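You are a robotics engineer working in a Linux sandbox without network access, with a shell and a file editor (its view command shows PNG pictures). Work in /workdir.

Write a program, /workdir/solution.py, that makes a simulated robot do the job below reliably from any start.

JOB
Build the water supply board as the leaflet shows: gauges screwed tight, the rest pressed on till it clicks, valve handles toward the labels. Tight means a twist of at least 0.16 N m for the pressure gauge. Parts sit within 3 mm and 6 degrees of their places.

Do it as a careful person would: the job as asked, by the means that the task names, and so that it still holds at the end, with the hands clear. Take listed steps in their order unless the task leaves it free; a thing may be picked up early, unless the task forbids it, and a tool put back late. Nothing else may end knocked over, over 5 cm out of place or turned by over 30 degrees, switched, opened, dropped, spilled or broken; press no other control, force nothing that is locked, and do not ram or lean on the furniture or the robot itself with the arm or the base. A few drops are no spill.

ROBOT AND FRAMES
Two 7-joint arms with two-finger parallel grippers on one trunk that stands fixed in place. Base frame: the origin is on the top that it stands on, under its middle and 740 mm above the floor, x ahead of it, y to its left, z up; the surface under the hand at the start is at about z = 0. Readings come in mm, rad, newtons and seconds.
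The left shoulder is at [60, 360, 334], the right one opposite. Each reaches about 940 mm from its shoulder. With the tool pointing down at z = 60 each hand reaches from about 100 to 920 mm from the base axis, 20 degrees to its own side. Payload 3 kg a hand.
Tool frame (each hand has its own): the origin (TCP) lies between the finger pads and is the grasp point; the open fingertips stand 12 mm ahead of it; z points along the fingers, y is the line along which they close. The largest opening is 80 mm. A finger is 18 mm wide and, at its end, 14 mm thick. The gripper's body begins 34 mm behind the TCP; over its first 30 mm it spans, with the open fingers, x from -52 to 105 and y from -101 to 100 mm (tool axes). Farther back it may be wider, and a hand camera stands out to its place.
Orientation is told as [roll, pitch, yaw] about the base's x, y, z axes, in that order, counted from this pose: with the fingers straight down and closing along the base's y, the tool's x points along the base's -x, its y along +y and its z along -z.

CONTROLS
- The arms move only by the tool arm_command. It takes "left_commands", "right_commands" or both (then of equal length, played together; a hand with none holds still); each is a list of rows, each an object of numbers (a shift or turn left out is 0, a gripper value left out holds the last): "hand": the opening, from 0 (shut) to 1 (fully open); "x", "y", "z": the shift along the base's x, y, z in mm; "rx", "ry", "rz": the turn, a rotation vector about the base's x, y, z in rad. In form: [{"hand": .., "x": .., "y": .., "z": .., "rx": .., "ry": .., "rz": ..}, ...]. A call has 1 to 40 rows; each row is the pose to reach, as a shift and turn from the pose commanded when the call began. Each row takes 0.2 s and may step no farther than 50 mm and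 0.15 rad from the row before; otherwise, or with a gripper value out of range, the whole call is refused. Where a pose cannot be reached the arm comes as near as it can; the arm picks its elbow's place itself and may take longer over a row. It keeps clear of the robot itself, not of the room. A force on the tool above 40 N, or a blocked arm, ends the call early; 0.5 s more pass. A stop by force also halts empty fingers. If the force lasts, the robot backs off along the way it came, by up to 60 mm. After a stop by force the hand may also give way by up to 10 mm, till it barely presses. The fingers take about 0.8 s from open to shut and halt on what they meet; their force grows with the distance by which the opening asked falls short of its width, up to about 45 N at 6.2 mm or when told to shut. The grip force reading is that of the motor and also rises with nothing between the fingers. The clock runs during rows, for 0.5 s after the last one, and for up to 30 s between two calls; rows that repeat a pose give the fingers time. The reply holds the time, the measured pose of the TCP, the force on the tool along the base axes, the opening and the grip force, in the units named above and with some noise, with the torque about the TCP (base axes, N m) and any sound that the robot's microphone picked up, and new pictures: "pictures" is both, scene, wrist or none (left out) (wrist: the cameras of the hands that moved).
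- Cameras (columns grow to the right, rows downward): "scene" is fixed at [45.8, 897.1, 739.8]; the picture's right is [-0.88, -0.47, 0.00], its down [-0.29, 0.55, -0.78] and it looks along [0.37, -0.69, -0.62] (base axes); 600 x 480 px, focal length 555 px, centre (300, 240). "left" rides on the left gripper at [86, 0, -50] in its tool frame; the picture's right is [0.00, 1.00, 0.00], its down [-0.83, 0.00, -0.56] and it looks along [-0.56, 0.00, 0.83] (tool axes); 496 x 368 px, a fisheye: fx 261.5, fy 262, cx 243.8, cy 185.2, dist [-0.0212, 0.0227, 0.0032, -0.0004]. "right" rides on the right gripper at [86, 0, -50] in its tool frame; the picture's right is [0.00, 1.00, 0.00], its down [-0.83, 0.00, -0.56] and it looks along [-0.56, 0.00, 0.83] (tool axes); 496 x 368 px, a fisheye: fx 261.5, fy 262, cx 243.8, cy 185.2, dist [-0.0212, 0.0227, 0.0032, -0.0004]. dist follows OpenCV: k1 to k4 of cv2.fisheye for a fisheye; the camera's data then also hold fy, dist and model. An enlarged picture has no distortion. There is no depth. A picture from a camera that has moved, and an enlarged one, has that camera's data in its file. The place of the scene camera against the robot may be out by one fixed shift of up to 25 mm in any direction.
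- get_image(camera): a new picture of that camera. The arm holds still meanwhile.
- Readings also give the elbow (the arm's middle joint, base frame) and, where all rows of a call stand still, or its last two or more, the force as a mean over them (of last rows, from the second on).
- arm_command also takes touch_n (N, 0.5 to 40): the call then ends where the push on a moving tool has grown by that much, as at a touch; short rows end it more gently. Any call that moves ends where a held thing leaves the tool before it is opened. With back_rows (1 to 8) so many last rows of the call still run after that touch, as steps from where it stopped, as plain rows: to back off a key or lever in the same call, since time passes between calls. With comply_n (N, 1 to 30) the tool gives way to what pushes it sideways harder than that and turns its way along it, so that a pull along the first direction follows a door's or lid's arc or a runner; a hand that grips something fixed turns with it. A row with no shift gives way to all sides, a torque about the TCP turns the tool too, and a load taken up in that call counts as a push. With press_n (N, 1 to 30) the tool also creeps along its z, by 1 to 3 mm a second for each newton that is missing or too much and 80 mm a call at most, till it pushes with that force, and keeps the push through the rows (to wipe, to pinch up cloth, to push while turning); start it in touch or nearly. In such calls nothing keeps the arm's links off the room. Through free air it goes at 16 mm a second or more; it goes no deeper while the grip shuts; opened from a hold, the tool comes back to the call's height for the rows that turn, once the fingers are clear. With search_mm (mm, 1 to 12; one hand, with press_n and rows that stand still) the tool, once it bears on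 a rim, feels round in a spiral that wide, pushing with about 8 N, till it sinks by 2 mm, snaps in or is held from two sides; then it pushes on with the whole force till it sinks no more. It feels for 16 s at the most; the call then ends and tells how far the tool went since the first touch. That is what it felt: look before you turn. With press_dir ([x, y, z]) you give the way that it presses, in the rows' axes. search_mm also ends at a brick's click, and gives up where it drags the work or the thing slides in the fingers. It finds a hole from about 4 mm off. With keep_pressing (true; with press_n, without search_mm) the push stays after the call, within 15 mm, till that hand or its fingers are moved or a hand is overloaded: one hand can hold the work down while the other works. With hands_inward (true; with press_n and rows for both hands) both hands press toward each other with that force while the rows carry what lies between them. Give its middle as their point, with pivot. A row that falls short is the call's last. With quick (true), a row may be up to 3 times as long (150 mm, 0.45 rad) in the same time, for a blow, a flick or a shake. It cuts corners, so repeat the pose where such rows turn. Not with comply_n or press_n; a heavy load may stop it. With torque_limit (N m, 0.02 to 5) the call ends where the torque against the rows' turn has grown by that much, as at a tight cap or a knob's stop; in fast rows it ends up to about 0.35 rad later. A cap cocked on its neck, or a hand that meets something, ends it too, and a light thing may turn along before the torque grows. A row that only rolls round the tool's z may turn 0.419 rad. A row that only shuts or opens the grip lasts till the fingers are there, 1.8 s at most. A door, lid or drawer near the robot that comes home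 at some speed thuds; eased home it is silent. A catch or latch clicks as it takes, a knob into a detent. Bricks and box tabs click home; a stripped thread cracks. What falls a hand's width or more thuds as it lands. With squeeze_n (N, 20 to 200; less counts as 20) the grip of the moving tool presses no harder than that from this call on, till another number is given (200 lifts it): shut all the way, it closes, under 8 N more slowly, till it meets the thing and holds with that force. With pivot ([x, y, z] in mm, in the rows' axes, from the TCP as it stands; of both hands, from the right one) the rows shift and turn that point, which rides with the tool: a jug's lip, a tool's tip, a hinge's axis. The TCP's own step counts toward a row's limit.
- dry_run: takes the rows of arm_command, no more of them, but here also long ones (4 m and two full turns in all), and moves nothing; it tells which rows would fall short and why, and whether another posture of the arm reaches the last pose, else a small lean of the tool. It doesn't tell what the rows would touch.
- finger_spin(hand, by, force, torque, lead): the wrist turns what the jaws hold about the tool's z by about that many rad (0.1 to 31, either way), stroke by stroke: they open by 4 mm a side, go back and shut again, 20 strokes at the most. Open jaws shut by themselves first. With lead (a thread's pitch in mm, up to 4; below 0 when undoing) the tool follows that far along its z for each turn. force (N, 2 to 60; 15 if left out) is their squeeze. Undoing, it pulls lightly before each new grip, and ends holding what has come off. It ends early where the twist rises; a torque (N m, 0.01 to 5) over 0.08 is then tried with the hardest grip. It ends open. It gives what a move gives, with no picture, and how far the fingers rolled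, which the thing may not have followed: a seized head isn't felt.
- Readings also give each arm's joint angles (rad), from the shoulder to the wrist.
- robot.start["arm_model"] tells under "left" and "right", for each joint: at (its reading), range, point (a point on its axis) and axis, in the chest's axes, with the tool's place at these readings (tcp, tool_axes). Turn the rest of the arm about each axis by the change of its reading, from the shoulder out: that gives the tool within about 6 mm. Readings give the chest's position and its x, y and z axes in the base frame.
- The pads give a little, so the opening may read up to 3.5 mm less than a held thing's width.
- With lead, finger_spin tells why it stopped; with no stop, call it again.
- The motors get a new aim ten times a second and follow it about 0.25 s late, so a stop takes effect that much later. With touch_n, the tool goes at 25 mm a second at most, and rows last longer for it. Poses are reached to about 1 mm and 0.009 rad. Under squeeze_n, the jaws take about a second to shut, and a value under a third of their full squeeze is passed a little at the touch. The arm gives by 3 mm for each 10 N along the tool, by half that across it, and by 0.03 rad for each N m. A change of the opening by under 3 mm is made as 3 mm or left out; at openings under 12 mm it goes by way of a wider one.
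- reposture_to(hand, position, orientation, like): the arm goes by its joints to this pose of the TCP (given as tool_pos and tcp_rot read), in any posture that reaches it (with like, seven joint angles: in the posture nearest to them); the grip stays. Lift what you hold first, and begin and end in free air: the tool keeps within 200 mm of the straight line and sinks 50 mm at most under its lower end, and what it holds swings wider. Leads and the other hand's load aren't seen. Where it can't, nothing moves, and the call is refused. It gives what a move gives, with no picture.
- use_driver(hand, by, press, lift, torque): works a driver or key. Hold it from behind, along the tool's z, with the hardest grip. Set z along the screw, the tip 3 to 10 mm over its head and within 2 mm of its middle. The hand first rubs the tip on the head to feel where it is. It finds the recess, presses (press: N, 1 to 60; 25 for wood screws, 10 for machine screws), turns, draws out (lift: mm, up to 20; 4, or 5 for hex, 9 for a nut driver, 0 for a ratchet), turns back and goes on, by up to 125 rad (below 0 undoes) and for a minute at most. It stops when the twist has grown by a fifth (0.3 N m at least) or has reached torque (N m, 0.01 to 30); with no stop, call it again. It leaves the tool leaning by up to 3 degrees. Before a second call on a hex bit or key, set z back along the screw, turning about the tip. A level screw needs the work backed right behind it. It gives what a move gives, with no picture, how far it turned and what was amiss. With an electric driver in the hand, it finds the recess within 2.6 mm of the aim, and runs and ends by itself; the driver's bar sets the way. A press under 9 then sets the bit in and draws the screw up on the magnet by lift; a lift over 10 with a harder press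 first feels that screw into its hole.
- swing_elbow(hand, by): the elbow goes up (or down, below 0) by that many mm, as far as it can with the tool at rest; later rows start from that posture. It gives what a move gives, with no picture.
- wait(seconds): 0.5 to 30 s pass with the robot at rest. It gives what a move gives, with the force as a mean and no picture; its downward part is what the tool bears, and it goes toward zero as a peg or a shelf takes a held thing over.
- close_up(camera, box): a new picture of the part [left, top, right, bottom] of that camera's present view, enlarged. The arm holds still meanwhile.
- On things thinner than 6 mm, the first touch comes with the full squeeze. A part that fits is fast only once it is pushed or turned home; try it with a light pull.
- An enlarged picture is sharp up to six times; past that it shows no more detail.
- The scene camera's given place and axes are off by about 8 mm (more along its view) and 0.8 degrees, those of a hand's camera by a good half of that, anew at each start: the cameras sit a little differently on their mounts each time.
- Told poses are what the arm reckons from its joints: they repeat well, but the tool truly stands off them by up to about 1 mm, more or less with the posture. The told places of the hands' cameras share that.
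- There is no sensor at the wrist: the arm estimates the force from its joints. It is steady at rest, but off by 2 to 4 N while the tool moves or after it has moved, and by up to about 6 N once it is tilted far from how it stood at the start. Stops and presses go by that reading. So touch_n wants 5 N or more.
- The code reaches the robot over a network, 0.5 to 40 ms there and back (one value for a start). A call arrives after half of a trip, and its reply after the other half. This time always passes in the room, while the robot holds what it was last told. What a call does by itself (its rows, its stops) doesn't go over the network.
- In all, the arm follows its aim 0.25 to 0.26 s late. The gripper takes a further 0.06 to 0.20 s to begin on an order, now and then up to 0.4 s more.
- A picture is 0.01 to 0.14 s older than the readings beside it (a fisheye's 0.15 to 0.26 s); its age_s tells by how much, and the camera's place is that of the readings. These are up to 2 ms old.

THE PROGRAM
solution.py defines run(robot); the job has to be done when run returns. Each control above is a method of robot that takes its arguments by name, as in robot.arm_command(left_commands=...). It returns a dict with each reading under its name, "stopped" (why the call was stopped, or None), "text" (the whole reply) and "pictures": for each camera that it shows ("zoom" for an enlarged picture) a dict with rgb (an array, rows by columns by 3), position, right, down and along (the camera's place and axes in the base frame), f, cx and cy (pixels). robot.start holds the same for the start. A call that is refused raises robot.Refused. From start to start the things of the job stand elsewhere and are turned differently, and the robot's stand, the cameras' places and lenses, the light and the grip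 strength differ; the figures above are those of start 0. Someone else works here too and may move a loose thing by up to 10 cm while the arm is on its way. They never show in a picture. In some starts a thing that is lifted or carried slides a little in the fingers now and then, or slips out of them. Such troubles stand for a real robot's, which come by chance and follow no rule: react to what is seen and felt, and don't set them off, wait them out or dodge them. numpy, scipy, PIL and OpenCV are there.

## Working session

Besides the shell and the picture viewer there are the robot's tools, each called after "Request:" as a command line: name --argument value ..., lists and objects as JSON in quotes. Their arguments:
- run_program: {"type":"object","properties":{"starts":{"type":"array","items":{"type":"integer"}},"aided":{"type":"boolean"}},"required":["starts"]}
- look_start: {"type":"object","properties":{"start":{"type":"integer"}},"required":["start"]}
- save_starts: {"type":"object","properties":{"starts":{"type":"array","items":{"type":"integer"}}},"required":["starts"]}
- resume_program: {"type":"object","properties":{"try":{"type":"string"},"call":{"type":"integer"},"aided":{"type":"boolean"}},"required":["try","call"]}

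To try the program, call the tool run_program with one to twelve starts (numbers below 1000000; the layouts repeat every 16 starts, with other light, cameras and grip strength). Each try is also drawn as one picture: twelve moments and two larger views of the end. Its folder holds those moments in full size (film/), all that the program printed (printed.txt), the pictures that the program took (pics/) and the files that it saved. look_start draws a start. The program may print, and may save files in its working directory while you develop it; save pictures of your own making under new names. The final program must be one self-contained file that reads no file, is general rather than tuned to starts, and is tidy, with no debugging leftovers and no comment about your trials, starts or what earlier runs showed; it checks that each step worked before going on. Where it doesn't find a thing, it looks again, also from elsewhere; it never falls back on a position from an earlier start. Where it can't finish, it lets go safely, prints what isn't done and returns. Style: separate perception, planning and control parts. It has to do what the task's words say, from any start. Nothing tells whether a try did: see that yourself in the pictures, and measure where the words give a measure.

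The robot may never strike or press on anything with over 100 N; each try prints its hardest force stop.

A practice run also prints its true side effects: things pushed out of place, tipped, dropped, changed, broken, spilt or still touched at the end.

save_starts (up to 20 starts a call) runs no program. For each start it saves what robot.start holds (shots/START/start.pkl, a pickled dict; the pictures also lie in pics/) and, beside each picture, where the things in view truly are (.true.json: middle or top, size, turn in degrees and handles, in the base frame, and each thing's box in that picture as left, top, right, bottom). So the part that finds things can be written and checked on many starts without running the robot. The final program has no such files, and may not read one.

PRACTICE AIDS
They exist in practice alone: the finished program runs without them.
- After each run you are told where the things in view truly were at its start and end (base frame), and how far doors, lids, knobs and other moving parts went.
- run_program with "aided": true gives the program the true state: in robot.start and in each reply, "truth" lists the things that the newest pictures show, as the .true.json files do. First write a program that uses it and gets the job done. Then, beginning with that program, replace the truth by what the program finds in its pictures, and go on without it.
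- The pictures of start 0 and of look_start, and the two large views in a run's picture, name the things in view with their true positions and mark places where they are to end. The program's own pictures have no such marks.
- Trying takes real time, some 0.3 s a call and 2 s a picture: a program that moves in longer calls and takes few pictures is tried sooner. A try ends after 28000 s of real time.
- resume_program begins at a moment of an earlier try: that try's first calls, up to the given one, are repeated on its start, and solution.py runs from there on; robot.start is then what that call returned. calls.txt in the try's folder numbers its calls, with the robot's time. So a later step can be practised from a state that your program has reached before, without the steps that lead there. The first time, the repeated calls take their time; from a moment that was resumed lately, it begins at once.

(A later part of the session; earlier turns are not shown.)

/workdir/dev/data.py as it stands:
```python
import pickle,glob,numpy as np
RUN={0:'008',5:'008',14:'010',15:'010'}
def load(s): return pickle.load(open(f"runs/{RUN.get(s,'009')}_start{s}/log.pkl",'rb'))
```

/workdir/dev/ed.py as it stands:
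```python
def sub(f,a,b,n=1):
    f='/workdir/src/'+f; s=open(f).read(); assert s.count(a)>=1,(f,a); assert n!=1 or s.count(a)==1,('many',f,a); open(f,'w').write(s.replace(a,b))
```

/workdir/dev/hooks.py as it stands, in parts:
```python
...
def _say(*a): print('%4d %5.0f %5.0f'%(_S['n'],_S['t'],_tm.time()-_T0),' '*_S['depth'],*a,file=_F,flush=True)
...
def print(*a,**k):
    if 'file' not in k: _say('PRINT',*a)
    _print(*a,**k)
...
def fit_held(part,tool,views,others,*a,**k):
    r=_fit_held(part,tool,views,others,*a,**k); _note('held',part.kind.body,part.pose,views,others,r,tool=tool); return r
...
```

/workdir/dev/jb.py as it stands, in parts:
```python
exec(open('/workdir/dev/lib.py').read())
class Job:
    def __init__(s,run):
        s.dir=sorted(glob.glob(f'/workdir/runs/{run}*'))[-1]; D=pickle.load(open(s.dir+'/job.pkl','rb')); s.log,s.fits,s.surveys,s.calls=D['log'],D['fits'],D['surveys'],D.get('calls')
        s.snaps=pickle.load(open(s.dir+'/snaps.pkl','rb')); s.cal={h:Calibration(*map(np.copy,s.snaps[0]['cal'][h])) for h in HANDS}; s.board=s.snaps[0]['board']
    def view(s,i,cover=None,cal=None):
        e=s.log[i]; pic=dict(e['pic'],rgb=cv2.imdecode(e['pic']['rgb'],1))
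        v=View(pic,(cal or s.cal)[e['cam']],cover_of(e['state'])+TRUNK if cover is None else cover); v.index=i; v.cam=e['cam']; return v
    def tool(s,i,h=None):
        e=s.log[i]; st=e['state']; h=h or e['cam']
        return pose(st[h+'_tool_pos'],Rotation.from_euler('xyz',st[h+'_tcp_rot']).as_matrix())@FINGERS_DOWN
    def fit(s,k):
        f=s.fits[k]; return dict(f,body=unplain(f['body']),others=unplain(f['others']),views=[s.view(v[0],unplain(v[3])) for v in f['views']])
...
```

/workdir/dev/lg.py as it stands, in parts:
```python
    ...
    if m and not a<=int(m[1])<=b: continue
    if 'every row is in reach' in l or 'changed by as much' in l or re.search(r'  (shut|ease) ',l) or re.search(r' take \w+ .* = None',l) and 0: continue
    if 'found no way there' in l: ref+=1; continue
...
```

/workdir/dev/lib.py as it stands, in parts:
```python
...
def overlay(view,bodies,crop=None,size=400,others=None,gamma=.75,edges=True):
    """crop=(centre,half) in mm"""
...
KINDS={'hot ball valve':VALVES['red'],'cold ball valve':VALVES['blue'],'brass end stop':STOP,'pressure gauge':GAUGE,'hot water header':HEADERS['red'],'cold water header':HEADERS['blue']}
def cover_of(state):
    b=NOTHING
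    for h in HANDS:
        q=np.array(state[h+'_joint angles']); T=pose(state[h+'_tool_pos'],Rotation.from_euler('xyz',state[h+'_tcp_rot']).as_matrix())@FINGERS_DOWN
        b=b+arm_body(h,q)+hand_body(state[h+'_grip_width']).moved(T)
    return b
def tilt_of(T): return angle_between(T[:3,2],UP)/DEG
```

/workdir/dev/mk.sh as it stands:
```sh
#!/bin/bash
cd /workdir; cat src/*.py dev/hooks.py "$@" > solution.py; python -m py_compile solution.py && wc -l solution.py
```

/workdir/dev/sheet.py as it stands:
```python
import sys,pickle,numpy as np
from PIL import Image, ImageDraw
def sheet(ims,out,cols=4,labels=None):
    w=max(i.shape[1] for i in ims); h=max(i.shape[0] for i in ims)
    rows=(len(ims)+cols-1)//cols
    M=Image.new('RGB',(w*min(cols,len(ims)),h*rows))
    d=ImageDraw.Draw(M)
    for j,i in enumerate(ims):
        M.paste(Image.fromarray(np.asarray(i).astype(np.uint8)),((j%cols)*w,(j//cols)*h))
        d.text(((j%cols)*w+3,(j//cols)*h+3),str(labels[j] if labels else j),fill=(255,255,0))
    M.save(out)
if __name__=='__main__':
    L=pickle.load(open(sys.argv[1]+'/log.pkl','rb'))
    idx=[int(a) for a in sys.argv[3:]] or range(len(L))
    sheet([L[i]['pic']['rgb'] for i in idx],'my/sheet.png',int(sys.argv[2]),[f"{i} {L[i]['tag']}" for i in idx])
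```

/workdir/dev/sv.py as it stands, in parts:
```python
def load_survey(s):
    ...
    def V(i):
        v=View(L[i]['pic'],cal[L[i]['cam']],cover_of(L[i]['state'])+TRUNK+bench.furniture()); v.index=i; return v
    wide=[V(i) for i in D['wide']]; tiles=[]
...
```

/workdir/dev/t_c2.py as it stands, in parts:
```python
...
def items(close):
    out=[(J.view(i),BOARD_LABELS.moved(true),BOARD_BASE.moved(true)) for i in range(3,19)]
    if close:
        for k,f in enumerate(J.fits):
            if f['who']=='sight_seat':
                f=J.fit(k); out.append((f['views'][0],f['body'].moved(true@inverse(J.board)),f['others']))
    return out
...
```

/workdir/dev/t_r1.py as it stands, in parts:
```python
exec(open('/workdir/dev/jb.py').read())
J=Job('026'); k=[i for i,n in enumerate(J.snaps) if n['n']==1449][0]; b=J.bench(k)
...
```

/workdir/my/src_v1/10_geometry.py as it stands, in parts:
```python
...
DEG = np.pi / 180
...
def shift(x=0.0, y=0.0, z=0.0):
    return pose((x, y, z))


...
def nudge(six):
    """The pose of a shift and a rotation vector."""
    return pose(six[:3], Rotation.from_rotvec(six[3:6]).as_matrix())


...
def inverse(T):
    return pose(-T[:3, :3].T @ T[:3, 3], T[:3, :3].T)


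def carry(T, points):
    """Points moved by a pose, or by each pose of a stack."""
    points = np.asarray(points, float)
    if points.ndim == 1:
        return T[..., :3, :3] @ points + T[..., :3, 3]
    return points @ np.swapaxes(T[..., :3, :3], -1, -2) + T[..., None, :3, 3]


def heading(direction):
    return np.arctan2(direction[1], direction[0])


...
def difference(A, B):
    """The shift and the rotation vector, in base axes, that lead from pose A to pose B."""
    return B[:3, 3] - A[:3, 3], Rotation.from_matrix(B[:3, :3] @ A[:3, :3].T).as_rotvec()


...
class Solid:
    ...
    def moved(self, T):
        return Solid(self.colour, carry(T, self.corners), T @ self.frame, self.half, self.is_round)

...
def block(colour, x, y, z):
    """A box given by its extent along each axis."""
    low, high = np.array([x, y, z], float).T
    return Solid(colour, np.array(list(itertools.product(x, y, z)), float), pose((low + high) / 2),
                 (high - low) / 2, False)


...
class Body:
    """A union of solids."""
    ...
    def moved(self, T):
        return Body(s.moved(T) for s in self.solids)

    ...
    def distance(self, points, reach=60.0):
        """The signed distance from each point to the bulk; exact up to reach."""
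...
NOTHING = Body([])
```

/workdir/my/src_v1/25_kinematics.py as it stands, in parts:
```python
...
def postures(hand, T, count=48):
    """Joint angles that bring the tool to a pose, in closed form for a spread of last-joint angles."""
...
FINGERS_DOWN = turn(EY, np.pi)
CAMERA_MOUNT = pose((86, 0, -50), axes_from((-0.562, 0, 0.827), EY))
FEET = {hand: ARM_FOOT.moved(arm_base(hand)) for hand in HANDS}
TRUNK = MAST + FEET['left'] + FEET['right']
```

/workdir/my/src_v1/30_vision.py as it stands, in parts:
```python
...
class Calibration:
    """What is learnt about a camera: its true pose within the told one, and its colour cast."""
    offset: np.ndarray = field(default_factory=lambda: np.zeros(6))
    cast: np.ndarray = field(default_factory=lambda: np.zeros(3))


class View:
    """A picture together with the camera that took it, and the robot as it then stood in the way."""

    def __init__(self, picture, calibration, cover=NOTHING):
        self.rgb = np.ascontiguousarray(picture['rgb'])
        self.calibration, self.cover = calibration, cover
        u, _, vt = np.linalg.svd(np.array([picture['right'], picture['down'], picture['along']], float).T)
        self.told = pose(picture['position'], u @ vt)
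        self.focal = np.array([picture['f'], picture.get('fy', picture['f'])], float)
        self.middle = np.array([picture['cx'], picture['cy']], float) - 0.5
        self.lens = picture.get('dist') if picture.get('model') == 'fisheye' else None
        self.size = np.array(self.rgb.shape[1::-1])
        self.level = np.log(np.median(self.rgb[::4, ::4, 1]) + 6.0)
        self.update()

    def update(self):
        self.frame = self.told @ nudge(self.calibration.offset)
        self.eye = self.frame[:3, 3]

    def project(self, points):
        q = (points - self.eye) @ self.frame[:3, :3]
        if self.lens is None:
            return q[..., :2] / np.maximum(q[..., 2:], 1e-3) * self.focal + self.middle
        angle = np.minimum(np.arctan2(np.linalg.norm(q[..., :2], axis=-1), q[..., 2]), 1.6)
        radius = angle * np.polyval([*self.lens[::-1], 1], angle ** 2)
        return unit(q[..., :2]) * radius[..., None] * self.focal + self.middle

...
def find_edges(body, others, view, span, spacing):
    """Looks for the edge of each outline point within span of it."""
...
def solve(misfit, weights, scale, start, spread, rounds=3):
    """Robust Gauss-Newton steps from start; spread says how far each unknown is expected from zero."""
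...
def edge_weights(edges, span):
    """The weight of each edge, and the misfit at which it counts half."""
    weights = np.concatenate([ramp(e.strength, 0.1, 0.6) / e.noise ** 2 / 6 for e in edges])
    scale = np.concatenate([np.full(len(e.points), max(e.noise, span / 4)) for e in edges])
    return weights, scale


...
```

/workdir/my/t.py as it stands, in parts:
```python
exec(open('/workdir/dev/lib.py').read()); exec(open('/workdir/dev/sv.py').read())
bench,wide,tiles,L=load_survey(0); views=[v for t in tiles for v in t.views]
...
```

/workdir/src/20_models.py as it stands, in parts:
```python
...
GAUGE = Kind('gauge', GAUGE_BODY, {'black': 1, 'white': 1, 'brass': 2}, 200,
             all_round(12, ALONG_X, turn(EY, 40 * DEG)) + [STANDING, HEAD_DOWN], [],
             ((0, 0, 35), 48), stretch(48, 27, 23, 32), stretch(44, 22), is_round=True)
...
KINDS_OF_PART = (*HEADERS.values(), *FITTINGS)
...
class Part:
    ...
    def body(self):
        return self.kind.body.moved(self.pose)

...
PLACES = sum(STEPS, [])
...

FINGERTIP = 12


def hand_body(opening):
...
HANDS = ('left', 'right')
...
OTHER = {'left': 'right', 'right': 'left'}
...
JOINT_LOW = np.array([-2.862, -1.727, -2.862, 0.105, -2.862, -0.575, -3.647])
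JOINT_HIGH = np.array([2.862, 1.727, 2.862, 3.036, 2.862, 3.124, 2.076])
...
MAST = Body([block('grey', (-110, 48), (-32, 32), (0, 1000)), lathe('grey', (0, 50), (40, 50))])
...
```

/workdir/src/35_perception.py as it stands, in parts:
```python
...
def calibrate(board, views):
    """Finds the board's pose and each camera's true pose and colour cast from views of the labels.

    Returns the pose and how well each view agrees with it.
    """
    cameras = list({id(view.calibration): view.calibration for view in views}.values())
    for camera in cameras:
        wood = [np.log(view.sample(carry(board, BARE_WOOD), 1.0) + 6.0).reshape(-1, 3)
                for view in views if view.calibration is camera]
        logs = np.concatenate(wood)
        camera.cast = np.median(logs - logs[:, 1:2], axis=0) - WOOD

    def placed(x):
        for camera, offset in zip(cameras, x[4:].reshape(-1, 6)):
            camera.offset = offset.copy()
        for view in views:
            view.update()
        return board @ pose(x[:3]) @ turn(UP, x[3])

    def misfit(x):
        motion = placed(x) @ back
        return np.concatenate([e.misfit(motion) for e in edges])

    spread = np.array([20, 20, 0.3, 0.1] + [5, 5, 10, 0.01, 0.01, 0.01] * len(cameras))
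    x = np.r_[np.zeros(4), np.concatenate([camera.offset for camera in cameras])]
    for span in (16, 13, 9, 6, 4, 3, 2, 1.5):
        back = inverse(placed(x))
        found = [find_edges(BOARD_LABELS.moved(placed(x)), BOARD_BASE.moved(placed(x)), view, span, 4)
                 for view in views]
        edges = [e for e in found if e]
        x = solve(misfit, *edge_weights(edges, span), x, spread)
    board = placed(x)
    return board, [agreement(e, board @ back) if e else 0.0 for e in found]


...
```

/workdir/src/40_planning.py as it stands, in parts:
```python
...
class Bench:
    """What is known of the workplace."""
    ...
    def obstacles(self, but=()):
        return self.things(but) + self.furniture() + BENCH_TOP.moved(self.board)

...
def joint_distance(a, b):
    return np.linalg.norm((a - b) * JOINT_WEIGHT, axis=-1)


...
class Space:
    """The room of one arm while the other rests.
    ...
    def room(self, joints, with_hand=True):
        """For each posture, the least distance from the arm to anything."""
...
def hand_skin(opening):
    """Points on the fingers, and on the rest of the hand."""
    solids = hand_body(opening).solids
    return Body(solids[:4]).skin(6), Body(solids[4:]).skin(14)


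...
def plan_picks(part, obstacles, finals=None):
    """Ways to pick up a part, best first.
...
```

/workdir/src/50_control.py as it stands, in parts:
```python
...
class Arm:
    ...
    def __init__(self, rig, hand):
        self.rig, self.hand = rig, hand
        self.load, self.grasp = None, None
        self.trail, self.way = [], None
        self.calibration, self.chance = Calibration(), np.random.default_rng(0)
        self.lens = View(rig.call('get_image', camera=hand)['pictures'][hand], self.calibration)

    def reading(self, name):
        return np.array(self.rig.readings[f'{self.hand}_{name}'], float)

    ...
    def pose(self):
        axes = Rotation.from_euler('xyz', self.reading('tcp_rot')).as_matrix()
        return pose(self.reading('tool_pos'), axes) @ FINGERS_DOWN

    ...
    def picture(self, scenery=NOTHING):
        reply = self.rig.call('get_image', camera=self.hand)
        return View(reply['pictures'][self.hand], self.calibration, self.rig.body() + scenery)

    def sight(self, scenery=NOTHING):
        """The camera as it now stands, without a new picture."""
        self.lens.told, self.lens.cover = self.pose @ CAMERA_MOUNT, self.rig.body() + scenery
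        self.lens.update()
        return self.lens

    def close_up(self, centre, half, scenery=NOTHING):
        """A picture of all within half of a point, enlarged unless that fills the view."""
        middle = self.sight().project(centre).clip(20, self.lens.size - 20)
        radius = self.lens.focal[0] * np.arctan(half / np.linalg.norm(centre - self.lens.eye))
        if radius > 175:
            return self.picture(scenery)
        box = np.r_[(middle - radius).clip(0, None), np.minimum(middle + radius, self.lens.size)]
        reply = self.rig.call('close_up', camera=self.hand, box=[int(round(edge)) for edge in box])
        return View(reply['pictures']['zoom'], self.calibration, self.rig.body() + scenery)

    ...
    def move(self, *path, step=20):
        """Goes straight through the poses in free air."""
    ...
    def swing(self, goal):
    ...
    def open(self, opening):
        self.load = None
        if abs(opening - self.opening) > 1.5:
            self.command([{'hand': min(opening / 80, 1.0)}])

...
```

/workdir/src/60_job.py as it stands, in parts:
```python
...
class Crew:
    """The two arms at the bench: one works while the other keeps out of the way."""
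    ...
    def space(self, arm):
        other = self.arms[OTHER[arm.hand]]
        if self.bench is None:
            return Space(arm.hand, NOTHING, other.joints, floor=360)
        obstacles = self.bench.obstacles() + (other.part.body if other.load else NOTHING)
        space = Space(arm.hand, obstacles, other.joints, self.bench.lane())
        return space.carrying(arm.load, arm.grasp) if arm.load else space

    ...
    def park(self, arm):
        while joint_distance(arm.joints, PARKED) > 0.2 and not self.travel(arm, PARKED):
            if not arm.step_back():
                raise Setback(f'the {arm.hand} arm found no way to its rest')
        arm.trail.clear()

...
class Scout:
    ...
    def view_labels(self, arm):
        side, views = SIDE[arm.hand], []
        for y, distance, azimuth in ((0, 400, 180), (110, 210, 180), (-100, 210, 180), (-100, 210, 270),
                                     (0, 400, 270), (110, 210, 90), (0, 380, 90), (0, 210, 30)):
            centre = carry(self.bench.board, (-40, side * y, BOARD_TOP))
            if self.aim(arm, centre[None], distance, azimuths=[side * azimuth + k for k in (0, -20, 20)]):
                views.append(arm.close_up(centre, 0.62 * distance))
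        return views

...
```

```bash
cd /workdir; cat runs/027_start4/log.txt | cut -c1-260; cat > dev/t_d1.py <<'EOF'
exec(open('/workdir/dev/lib.py').read()); import re; from collections import Counter
D=pickle.load(open('runs/027_start4/dry.pkl','rb'))
def cls(t):
    if 'every row is in reach' in t: return 'ok'
    tail=re.sub(r'[-\d.]+','#',t.split('rad;')[-1])[:70]
    return ('body ' if "robot's body" in t else 'other ')+tail
print(Counter(cls(t) for _,_,t in D).most_common(12)); print(D[3][2][:400])
EOF
python dev/t_d1.py; ls runs/027_start4/pics | head -30
```

```text
  10    15   181  dry done 700
  11    29   182  [array([ 0.7,  0.3,  0.1,  1.5, -0.4,  1.4, -1.2]), array([ 0.7,  1.4,  1.2,  1. , -0.8,  1.5, -2. ])]
  13    33   184  True [ 0.7  0.3  0.1  1.5 -0.4  1.4 -1.2] [ 0.7  0.3  0.1  1.5 -0.4  1.4 -1.2] [ 0.1 -0.7 -1.5]
  15    36   185  True [ 0.7  1.3  1.2  1.  -0.8  1.5 -2. ] [ 0.7  1.4  1.2  1.  -0.8  1.5 -2. ] [ 0.3 -1.  -0.5]
  19    45   192  [array([ 0.6, -0.1, -0.8,  1.8,  0. ,  1.5, -0.5]), array([ 1. ,  1.2,  0.7,  0.8, -0.2,  1.6, -2.2])]
  20    47   193  True [ 0.6 -0.1 -0.7  1.8  0.1  1.5 -0.5] [ 0.6 -0.1 -0.8  1.8  0.   1.5 -0.5] [-0.6 -0.2 -1. ]
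  23    52   195  True [ 1.   1.2  0.7  0.8 -0.2  1.6 -2.3] [ 1.   1.2  0.7  0.8 -0.2  1.6 -2.2] [ 0.1 -0.5  0.2]
[('other  another posture of the arm reaches the last pose)', 200), ('ok', 188), ('body  another posture of the arm reaches the last pose)', 186), ('other  no clear posture reaches the last pose from here; it does with the to', 59), ('body  no clear posture reaches the last pose from here; it does with the to', 51), ('body  no clear posture reaches the last pose from here)', 11), ('other  no clear posture reaches the last pose from here)', 5)]
right hand would fall short: row 1 (row 1: the arm would meet the robot's body; short by 658.0 mm and 1.588 rad; no clear posture reaches the last pose from here; it does with the tool turned by [-0.122, 0.192, 0.122] rad about the base axes)
000_left.json
000_left.png
000_right.json
000_right.png
000_scene.json
000_scene.png
001_left.json
001_left.png
002_right.json
002_right.png
722_scene.json
722_scene.png
723_right.json
723_right.png
724_left.json
724_left.png
735_scene.json
735_scene.png
736_right.json
736_right.png
737_left.json
737_left.png
```

```bash
cd /workdir; cat >> dev/t_d1.py <<'EOF'
R=[]
for hand,T,t in D:
    ok='no clear posture' not in t; q=postures(hand,T,96); sp=Space(hand,NOTHING,floor=0); r=sp.room(q,False); 
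    inner=((q>JOINT_LOW+.064)&(q<JOINT_HIGH-.064)).all(1)
    pts=np.concatenate(hand_skin(36)); P=carry(T,pts)
    R.append((ok,FEET[hand].distance(P,200).min(),FEET[OTHER[hand]].distance(P,200).min(),MAST.distance(P,200).min(),r.max(),r[inner].max() if inner.any() else -99,T[2,3]))
R=np.array(R); pickle.dump(R,open('my/R.pkl','wb'))
for j,name in ((1,'own foot'),(2,'other foot'),(3,'mast')):
    m=(R[:,1:4].argmin(1)==j-1)&(R[:,5]>25); print(name)
    for a,b in zip((-5,5,10,15,20,25,30,40,50,70),(5,10,15,20,25,30,40,50,70,300)):
        s=m&(R[:,j]>a)&(R[:,j]<=b); print(f'   {a}..{b}: {int(R[s,0].sum())}/{s.sum()}',end='')
    print()
m=R[:,1:4].min(1)>40
for a,b in zip((-100,-50,5,12,20,30,40),(-50,5,12,20,30,40,300)):
    s=m&(R[:,5]>a)&(R[:,5]<=b); print(f'arm {a}..{b}: {int(R[s,0].sum())}/{s.sum()}')
EOF
python dev/t_d1.py | tail -14; awk '$2>2280 && $2<2315' runs/026_start4/calls.txt | tr '\n' ';'
```

```text
right hand would fall short: row 1 (row 1: the arm would meet the robot's body; short by 658.0 mm and 1.588 rad; no clear posture reaches the last pose from here; it does with the tool turned by [-0.122, 0.192, 0.122] rad about the base axes)
own foot
   -5..5: 0/5   5..10: 1/12   10..15: 6/10   15..20: 3/8   20..25: 4/10   25..30: 8/13   30..40: 24/26   40..50: 28/28   50..70: 51/52   70..300: 103/103
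other foot
   -5..5: 0/5   5..10: 1/3   10..15: 1/6   15..20: 0/5   20..25: 0/4   25..30: 2/7   30..40: 12/15   40..50: 17/17   50..70: 26/26   70..300: 34/34
mast
   -5..5: 17/18   5..10: 9/9   10..15: 1/1   15..20: 8/8   20..25: 14/14   25..30: 14/14   30..40: 23/23   40..50: 22/22   50..70: 31/31   70..300: 46/46
arm -100..-50: 2/2
arm -50..5: 1/1
arm 5..12: 4/4
arm 12..20: 4/5
arm 20..30: 6/6
arm 30..40: 11/12
arm 40..300: 343/343
1369 2280.1 s reposture_to;1370 2281.8 s reposture_to;1371 2281.8 s close_up;1372 2283.6 s reposture_to;1373 2285.3 s reposture_to;1374 2286.9 s reposture_to;1375 2288.5 s reposture_to;1376 2288.5 s close_up;1377 2299.3 s reposture_to;1378 2301.0 s reposture_to;1379 2302.7 s arm_command;1380 2304.9 s reposture_to;1381 2306.7 s reposture_to;1382 2308.4 s reposture_to;1383 2310.4 s reposture_to;
```

```bash
cd /workdir; cat > dev/r2.py <<'EOF'
def _run(robot):
    crew=Crew(robot); snaps=_pk.load(open('/workdir/runs/026_start4/snaps.pkl','rb')); n=snaps[0]
    for arm in crew.arms.values(): arm.move(shift(z=max(0.0, 430 - arm.pose[2, 3])) @ arm.pose)
    n=[x for x in snaps if x['n']==1449][0]
    b=crew.bench=Bench(n['board']); by={x.name:x for x in KINDS_OF_PART}; b.loose=[Part(by[a],T) for a,T in n['loose']]; b.fitted={PLACES[i]:Part(PLACES[i].kind,T) for i,T in n['fitted'].items()}
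    for arm in crew.arms.values(): crew.park(arm); arm.open(36)
    part=b.loose[0]; part.pose=pose(np.array([207.2,370.2,15.1])-part.centre)@part.pose
    arm=crew.arms['right']; goals=[]
    for pk in itertools.islice(plan_picks(part,b.obstacles([part])),30):
        if pk.hand=='right' and all(joint_distance(pk.way.posture,g)>.3 for g in goals): goals.append(pk.way.posture)
    for goal in goals[:10]:
        route=crew.space(arm).route(arm.joints,goal,arm.chance); _say(route)
        try:
            for q in route: _say(arm.swing(q),arm.joints-q,arm.reading('force'))
        except Setback as e:
            _say(e,arm.joints,arm.pose[:3,3],arm.reading('force'))
            robot.get_image(camera='scene'); robot.get_image(camera='right'); robot.get_image(camera='left')
        crew.park(arm)
EOF
dev/mk.sh dev/r2.py
```

```text
2329 solution.py
```

Request:
run_program --starts '[4]' --aided true

```text
start 4: the program ran to its end; ended at 131 s after 68 calls; force stops 0; side effects: none; picture: runs/028_start4/film.png
truly, at the start (base frame, mm): cold water header middle [259.0, -560.0, 32.0], turned 19.0 degrees; hot water header middle [344.0, -418.0, 32.0], turned 6.0 degrees; pressure gauge middle [516.0, 312.0, 24.0], turned -89.0 degrees; pressure gauge middle [457.0, -265.0, 22.0], turned 36.0 degrees; cold ball valve middle [407.0, 246.0, 24.0], turned 76.0 degrees; cold ball valve middle [208.0, 370.0, 15.0], turned -165.0 degrees; cold ball valve middle [477.0, 57.0, 19.0], turned -17.0 degrees; hot ball valve middle [372.0, 358.0, 17.0], turned -120.0 degrees; hot ball valve middle [313.0, 288.0, 24.0], turned -69.0 degrees; brass end stop middle [621.0, 230.0, 12.0], turned 74.0 degrees; brass end stop middle [89.0, 0.0, 12.0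], turned -41.0 degrees; leaflet middle [637.0, -92.0, 193.0], turned -92.0 degrees; fitting pegboard middle [352.0, 234.0, 10.0], turned -91.0 degrees; panel schedule middle [991.0, 115.0, 233.0], turned 90.0 degrees
truly, at the end (base frame, mm): cold water header middle [259.0, -560.0, 32.0], turned 19.0 degrees; hot water header middle [344.0, -418.0, 32.0], turned 6.0 degrees; pressure gauge middle [516.0, 312.0, 24.0], turned -89.0 degrees; pressure gauge middle [457.0, -265.0, 22.0], turned 36.0 degrees; cold ball valve middle [407.0, 246.0, 24.0], turned 76.0 degrees; cold ball valve middle [208.0, 370.0, 15.0], turned -165.0 degrees; cold ball valve middle [477.0, 57.0, 19.0], turned -17.0 degrees; hot ball valve middle [372.0, 358.0, 17.0], turned -120.0 degrees; hot ball valve middle [313.0, 288.0, 24.0], turned -69.0 degrees; brass end stop middle [621.0, 230.0, 12.0], turned 74.0 degrees; brass end stop middle [89.0, 0.0, 12.0], turned -41.0 degrees
```

```bash
cd /workdir; cat runs/028_start4/log.txt | cut -c1-260
```

```text
  10    15    12  [array([ 0.9,  0.3, -0.1,  1.7,  0.1,  0.9, -0.7]), array([ 1. ,  0.7,  0.3,  1.7,  0. ,  0.5, -0.8])]
  12    22    15  True [ 0.1  0.  -0.1  0.   0.  -0.  -0. ] [-0.7 -0.4 -0.1]
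  13    24    16  True [-0.  0.  0. -0. -0.  0.  0.] [-0.5  0.  -0.3]
  16    30    19  [array([ 0.4,  0.4,  0.7,  1.6, -0.7,  1. , -3.4]), array([ 0.4,  1.1,  1.1,  1.6, -1. ,  0.8, -3.4])]
  21    40    24  True [-0.  0.  0.  0. -0. -0.  0.] [0.7 0.  0.1]
  22    42    25  True [ 0. -0. -0.  0.  0. -0.  0.] [ 0.6 -0.5 -0.7]
  27    51    30  [array([ 0.5,  0.4,  0.4,  1.7, -0.4,  1.4, -1.8]), array([ 0.7,  1.4,  1.2,  1. , -0.8,  1.5, -2. ])]
  30    57    33  True [-0. -0.  0.  0. -0. -0.  0.] [-0.9 -0.7 -0.7]
  32    61    35  True [ 0.  -0.  -0.   0.   0.1 -0.  -0. ] [ 0.2 -1.5 -0.7]
  36    69    39  [array([ 0.3,  0. ,  0.1,  2. , -0.2,  1.2, -2.5]), array([ 0.3,  1.4,  1.3,  1.4, -1.2,  1. , -3.5])]
  40    77    43  True [ 0.4 -0.  -0.4  0.   0.  -0.  -0. ] [-0.9 -1.2  0.6]
  42    80    44  True [ 0.  -0.  -0.   0.   0.1 -0.  -0. ] [-1.1 -1.  -0.1]
  48    92    50  [array([ 0.9,  0.6,  0.3,  1.1, -0.4,  1.6, -1.7]), array([ 1. ,  1.2,  0.7,  0.8, -0.2,  1.5, -2.2])]
  51    98    53  True [-0. -0.  0.  0. -0. -0. -0.] [ 0.1 -0.6 -0.1]
  52    99    54  True [ 0. -0. -0.  0.  0. -0. -0.] [-0.2 -0.9  0.1]
  56   106    57  [array([ 0.9,  0.2, -0.3,  1.7, -0. ,  1.1, -0.5]), array([ 1. ,  0.9,  0.3,  1.4, -0.3,  0.9, -0.7])]
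  58   110    59  True [-0. -0.  0.  0. -0. -0.  0.] [-0.3 -0.5 -0.7]
  59   112    60  True [-0. -0.  0.  0. -0.  0.  0.] [ 0.9 -1.2 -0.6]
  62   119    64  [array([ 0.8,  0.3, -0.1,  1.8,  0.3,  0.9,  1.6]), array([0.9, 0.7, 0.4, 1.8, 0.5, 0.3, 1.8])]
  64   123    66  True [ 0.1  0.  -0.1 -0.   0.   0.  -0. ] [ 0.4 -1.2 -0.8]
  65   125    67  True [ 0. -0. -0. -0.  0.  0. -0.] [-0.3  0.3 -0.5]
```

```bash
cd /workdir; cat dev/ed.py; python - <<'EOF'
exec(open('/workdir/dev/ed.py').read())
# --- pads in the calibration
sub('20_models.py',"""FINGERTIP = 12
""","""FINGERTIP = 12
OPEN_PADS = Body(block('black', (-8.8, 8.8), ys, (-4.6, 10.2)) for ys in ((-49.7, -40.3), (40.3, 49.7)))
""")
sub('30_vision.py',"""    def __init__(self, picture, calibration, cover=NOTHING):
        self.rgb = np.ascontiguousarray(picture['rgb'])
        self.calibration, self.cover = calibration, cover
        u, _, vt = np.linalg.svd(np.array([picture['right'], picture['down'], picture['along']], float).T)
        self.told = pose(picture['position'], u @ vt)
""","""    def __init__(self, picture, tool, calibration, cover=NOTHING):
        self.rgb = np.ascontiguousarray(picture['rgb'])
        self.tool, self.calibration, self.cover = tool, calibration, cover
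""")
sub('30_vision.py',"self.frame = self.told @ nudge(self.calibration.offset)","self.frame = self.tool @ CAMERA_MOUNT @ nudge(self.calibration.offset)")
sub('30_vision.py','''"""A picture together with the camera that took it, and the robot as it then stood in the way."""''','''"""A hand camera's picture, with the tool's pose at the time, and the robot as it then stood in the way."""''')
sub('30_vision.py',"its true pose within the told one,","how it sits off its mount,")
sub('30_vision.py',"""    def project(self, points):
        q = (points""","""    def uncovered(self):
        view = copy.copy(self)
        view.cover = NOTHING
        return view

    def project(self, points):
        q = (points""")
sub('35_perception.py',"""from views of the labels.
""","""from views of the labels.

    The finger pads, which must be open in the views, tie each camera to its hand.
""")
sub('35_perception.py',"""        for view in views:
            view.update()
        return board""","""        for view in views + bare:
            view.update()
        return board""")
sub('35_perception.py',"""        return np.concatenate([e.misfit(motion) for e in edges])

""","""        return np.concatenate([e.misfit(motion) for e in labels] + [e.misfit(np.eye(4)) for e in pads])

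    bare = [view.uncovered() for view in views]
""")
sub('35_perception.py',"""        edges = [e for e in found if e]
        x = solve(misfit, *edge_weights(edges, span), x, spread)
""","""        labels = [e for e in found if e]
        pads = [find_edges(OPEN_PADS.moved(view.tool), NOTHING, view, min(span, 3), 1.5) for view in bare if span < 5]
        pads = [e for e in pads if e]
        x = solve(misfit, *edge_weights(labels + pads, span), x, spread)
""")
sub('35_perception.py',"for span in (16, 13, 9, 6, 4, 3, 2, 1.5):","for span in (16, 13, 9, 6, 4, 3, 2, 1.5, 1.5):")
sub('50_control.py',"['pictures'][hand], self.calibration)","['pictures'][hand], np.eye(4), self.calibration)")
sub('50_control.py',"View(reply['pictures'][self.hand], self.calibration,","View(reply['pictures'][self.hand], self.pose, self.calibration,")
sub('50_control.py',"View(reply['pictures']['zoom'], self.calibration,","View(reply['pictures']['zoom'], self.pose, self.calibration,")
sub('50_control.py',"self.lens.told, self.lens.cover = self.pose @ CAMERA_MOUNT, self.rig","self.lens.tool, self.lens.cover = self.pose, self.rig")
sub('60_job.py',"0.62 * distance","0.68 * distance")
for f,a,b in (('dev/jb.py',"v=View(pic,(cal or s.cal)","v=View(pic,s.tool(i),(cal or s.cal)"),
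  ('dev/sv.py',"v=View(L[i]['pic'],cal","v=View(L[i]['pic'],tool_of(L[i]),cal"),
  ('dev/lib.py',"def tilt_of","def tool_of(e):\n    st,h=e['state'],e['cam']; return pose(st[h+'_tool_pos'],Rotation.from_euler('xyz',st[h+'_tcp_rot']).as_matrix())@FINGERS_DOWN\ndef tilt_of")):
    s=open(f).read(); assert a in s; open(f,'w').write(s.replace(a,b))
EOF
cat > dev/t_c5.py <<'EOF'
exec(open('/workdir/dev/lib.py').read()); exec(open('/workdir/dev/sv.py').read())
res={}
for s in range(16):
    for g in sorted(glob.glob(f'/workdir/runs/0*_start{s}/log.pkl'))[::-1]:
        D=pickle.load(open(g,'rb'))
        if isinstance(D,dict) and 'tiles' in D: break
    cal={h:Calibration() for h in HANDS}
    V=[View(e['pic'],tool_of(e),cal[e['cam']],cover_of(e['state'])+TRUNK) for e in D['log'][:D['n']] if e['tag']=='close_up']
    B,sc=calibrate(D['board'],V); res[s]=(B,{h:(c.offset,c.cast) for h,c in cal.items()})
    print(s,B[:3,3],round(heading(B[:3,0])/DEG,2),np.round(np.mean(sc),3),flush=True)
pickle.dump(res,open('my/cal16.pkl','wb'))
EOF
export OMP_NUM_THREADS=1 OPENBLAS_NUM_THREADS=1; time python dev/t_c5.py
```

```text
def sub(f,a,b,n=1):
    f='/workdir/src/'+f; s=open(f).read(); assert s.count(a)>=1,(f,a); assert n!=1 or s.count(a)==1,('many',f,a); open(f,'w').write(s.replace(a,b))
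0 [329.91  -4.98   0.3 ] -0.04 0.907
1 [ 329.92 -104.57   -0.4 ] 0.01 0.897
2 [ 279.96 -154.6     0.37] -0.01 0.903
3 [ 329.71 -105.02   -0.07] 0.17 0.871
4 [ 330.28 -105.25   -0.26] -0.21 0.848
5 [329.75  95.49   0.13] -0.01 0.858
6 [ 329.77 -104.92    0.12] 0.02 0.863
7 [330.08  -5.13   0.4 ] 0.03 0.916
8 [330.18  45.17  -0.09] 0.05 0.91
9 [ 330.26 -104.15   -0.28] 0.0 0.924
10 [ 280.17 -154.99    0.15] -0.15 0.946
11 [329.49  -4.86   0.13] -0.12 0.926
12 [329.65  94.9    0.53] -0.16 0.903
13 [ 330.13 -105.13   -0.06] -0.01 0.908
14 [ 329.95 -104.73   -0.29] -0.2 0.952
15 [330.39 -55.01   0.72] -0.14 0.863
real	0m44.237s
user	0m43.810s
sys	0m2.214s
```

```bash
cd /workdir; cat >> dev/jb.py <<'EOF'
def recal(J):
    for c in J.cal.values(): c.offset=np.zeros(6)
    n=[i for i,e in enumerate(J.log) if e['tag']=='close_up'][:16]
    J.board,sc=calibrate(J.board,[J.view(i) for i in n]); return J.board
def kind_of(f):
    return next(k for k in KINDS_OF_PART if len(k.body.solids)==len(f['body'].solids) and all(a.colour==b.colour for a,b in zip(k.body.solids,f['body'].solids)))
def truth_for(J,i,p):
    ts=[t for t in J.log[i]['truth'] or [] if KINDS.get(t['name']) is p.kind]
    return min(ts,key=lambda t:np.linalg.norm(p.centre-t['centre'])) if ts else None
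EOF
cat > dev/t_h1.py <<'EOF'
exec(open('/workdir/dev/jb.py').read()); np.set_printoptions(precision=1)
J=Job(sys.argv[1]); 
if sys.argv[1]=='026': print(recal(J)[:3,3],{h:c.offset*[1,1,1,57.3,57.3,57.3] for h,c in J.cal.items()})
last=None
for k,f in enumerate(J.fits):
    if f['who']!='held': continue
    f=J.fit(k); kind=kind_of(f); part=Part(kind,f['T']); v=f['views'][0]
    if last==(kind,len(f['views']),k-2): last=(kind,len(f['views']),k); continue
    last=(kind,len(f['views']),k)
    T,s=fit_held(part,f['tool'],f['views'],f['others']); p=Part(kind,T); t=truth_for(J,v.index,p)
    R=f['tool'][:3,:3]
    print(k,v.cam[0],len(f['views']),f'{kind.name:11s} s{s:.2f} err(tool)',R.T@(p.centre-t['centre']),f"tilt {tilt_of(T):.1f}/{t['tilt']}",'local',(inverse(T)@f['tool'])[:3,3],'rot',R.T@difference(f['T'],T)[1]/DEG)
EOF
export OMP_NUM_THREADS=1 OPENBLAS_NUM_THREADS=1; python dev/t_h1.py 026
```

```text
[ 330.1 -105.4   -0.2] {'left': array([-3.5,  0.1,  0.4,  0.3, -0.8, -0.1]), 'right': array([ 0.8, -1.7, -0.8, -0.4,  0.3,  0. ])}
1 r 1 red header  s0.70 err(tool) [ 1.3  0.5 -0.5] tilt 0.0/0 local [  1.3 -11.6  48.6] rot [0.  0.  0.6]
5 r 1 blue header s0.87 err(tool) [-1.1  0.8  1.6] tilt 2.1/0 local [  1.  -13.6  50.3] rot [-0.  -2.2  0.6]
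25 r 1 end stop    s0.81 err(tool) [ 0.9 -0.4  1. ] tilt 90.1/90 local [ 4.1 -0.1  7.9] rot [-0. -0.  0.]
27 l 2 end stop    s0.60 err(tool) [ 1.6 -0.2 -1. ] tilt 52.2/51 local [ 6.5 -0.1  6.8] rot [0. 0. 0.]
28 r 1 end stop    s0.98 err(tool) [-0.8 -0.3  0.5] tilt 0.1/1 local [ 0.3 -0.4 23. ] rot [-0.  0.  0.]
32 l 2 end stop    s0.65 err(tool) [ 0.5  0.  -0.2] tilt 59.8/60 local [ 6.1 -0.1  5.7] rot [0. 0. 0.]
33 r 1 end stop    s0.94 err(tool) [-1.   0.1  0.5] tilt 0.0/0 local [ 0.1  1.  22.9] rot [ 0. -0. -0.]
39 l 2 end stop    s0.63 err(tool) [ 2.2 -0.4 -0.5] tilt 52.1/49 local [ 6.1 -0.2 11.6] rot [ 0. -0.  0.]
40 r 1 end stop    s0.89 err(tool) [-0.7  0.   1.2] tilt 0.4/1 local [-0.   0.  22.4] rot [-0.  0. -0.]
44 r 1 gauge       s0.70 err(tool) [-0.8 -0.7  0.4] tilt 0.2/1 local [-2.2  0.2 35.4] rot [ 0. -0. -0.]
50 r 2 gauge       s0.59 err(tool) [-0.3 -1.3  1.6] tilt 89.8/90 local [ 2.5 -1.  22.8] rot [0. 0. 0.]
51 l 1 gauge       s0.64 err(tool) [-0.9  0.1  0.2] tilt 0.1/1 local [-0.7 -1.  36.2] rot [-0. -0.  0.]
57 l 2 gauge       s0.59 err(tool) [-0.7  0.9  0.5] tilt 67.5/63 local [ 5.4 -2.8 16. ] rot [-0. -0. -0.]
58 r 1 gauge       s0.46 err(tool) [ 0.8 -1.1 -0.6] tilt 0.4/5 local [ 1.   1.4 34.5] rot [-0. -0. -0.]
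62 r 2 gauge       s0.82 err(tool) [0.7 0.  0.6] tilt 59.8/61 local [ 7.   0.  18.3] rot [-0.  0. -0.]
63 l 1 gauge       s0.50 err(tool) [-1.3  0.3  0.3] tilt 0.1/1 local [-0.2 -1.4 34.3] rot [ 0. -0. -0.]
69 r 2 red valve   s0.71 err(tool) [ 0.9 -0.9  0.4] tilt 69.9/69 local [ 0.8  3.4 13.3] rot [-1.2  0.   0. ]
70 l 1 red valve   s0.81 err(tool) [-1.7 -0.2  2.7] tilt 0.2/1 local [ 1.4  0.9 59.7] rot [-0.   0.  -0.7]
76 r 2 red valve   s0.70 err(tool) [-0.6  0.  -0.5] tilt 69.7/70 local [ 1.9 -3.7 11.5] rot [-1.5  0.   0. ]
77 l 1 red valve   s0.83 err(tool) [-0.6  0.1  1.5] tilt 6.4/6 local [-0.7  0.3 63.4] rot [ 0.  -6.4  4.4]
83 l 2 blue valve  s0.72 err(tool) [ 3.  -0.8 -1.3] tilt 52.3/51 local [ 1.2  2.2 13.6] rot [ 1.3 -0.  -0.4]
84 r 1 blue valve  s0.81 err(tool) [-1.3  0.1  1.7] tilt 0.2/2 local [ 0.1 -0.4 57.3] rot [-0.   0.   0.4]
88 r 2 blue valve  s0.72 err(tool) [ 0.5 -0.6  0.8] tilt 44.7/45 local [ 1.  4. 13.] rot [-2.2  0.   0. ]
89 l 1 blue valve  s0.87 err(tool) [-1.  -0.   2.1] tilt 0.1/1 local [ 0.2  0.1 59.3] rot [-0.  -0.  -0.4]
93 l 1 blue valve  s0.58 err(tool) [0.2 0.3 1.3] tilt 93.9/93 local [  0.  -10.8  75.8] rot [-1.2 -0.   0. ]
95 r 2 blue valve  s0.73 err(tool) [-0.2 -0.8  0.9] tilt 45.0/45 local [ 25.9 -14.   34.9] rot [-0.  -0.  -0.3]
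96 l 1 blue valve  s0.80 err(tool) [-2.2  0.9  3.2] tilt 0.1/1 local [-2.4  0.4 60.8] rot [ 0.  -0.  -1.2]
```

```bash
cd /workdir; cat > dev/t_h2.py <<'EOF'
exec(open('/workdir/dev/jb.py').read()); np.set_printoptions(precision=1)
J=Job(sys.argv[1]); ims=[]
if sys.argv[1]=='026': recal(J)
for k in map(int,sys.argv[2:]):
    f=J.fit(k); kind=kind_of(f); part=Part(kind,f['T']); v=f['views'][0]
    T,s=fit_held(part,f['tool'],f['views'],f['others']); p=Part(kind,T)
    ims.append(overlay(v,[p.body],(p.centre+(0,0,5),kind.radius*(1.0 if kind is not GAUGE else .9)),600,f['others']))
sheet(ims,'my/c1.png',3)
EOF
export OMP_NUM_THREADS=1 OPENBLAS_NUM_THREADS=1; python dev/t_h2.py 026 84 89 96 58 63 44
```

```text
(no output)
```

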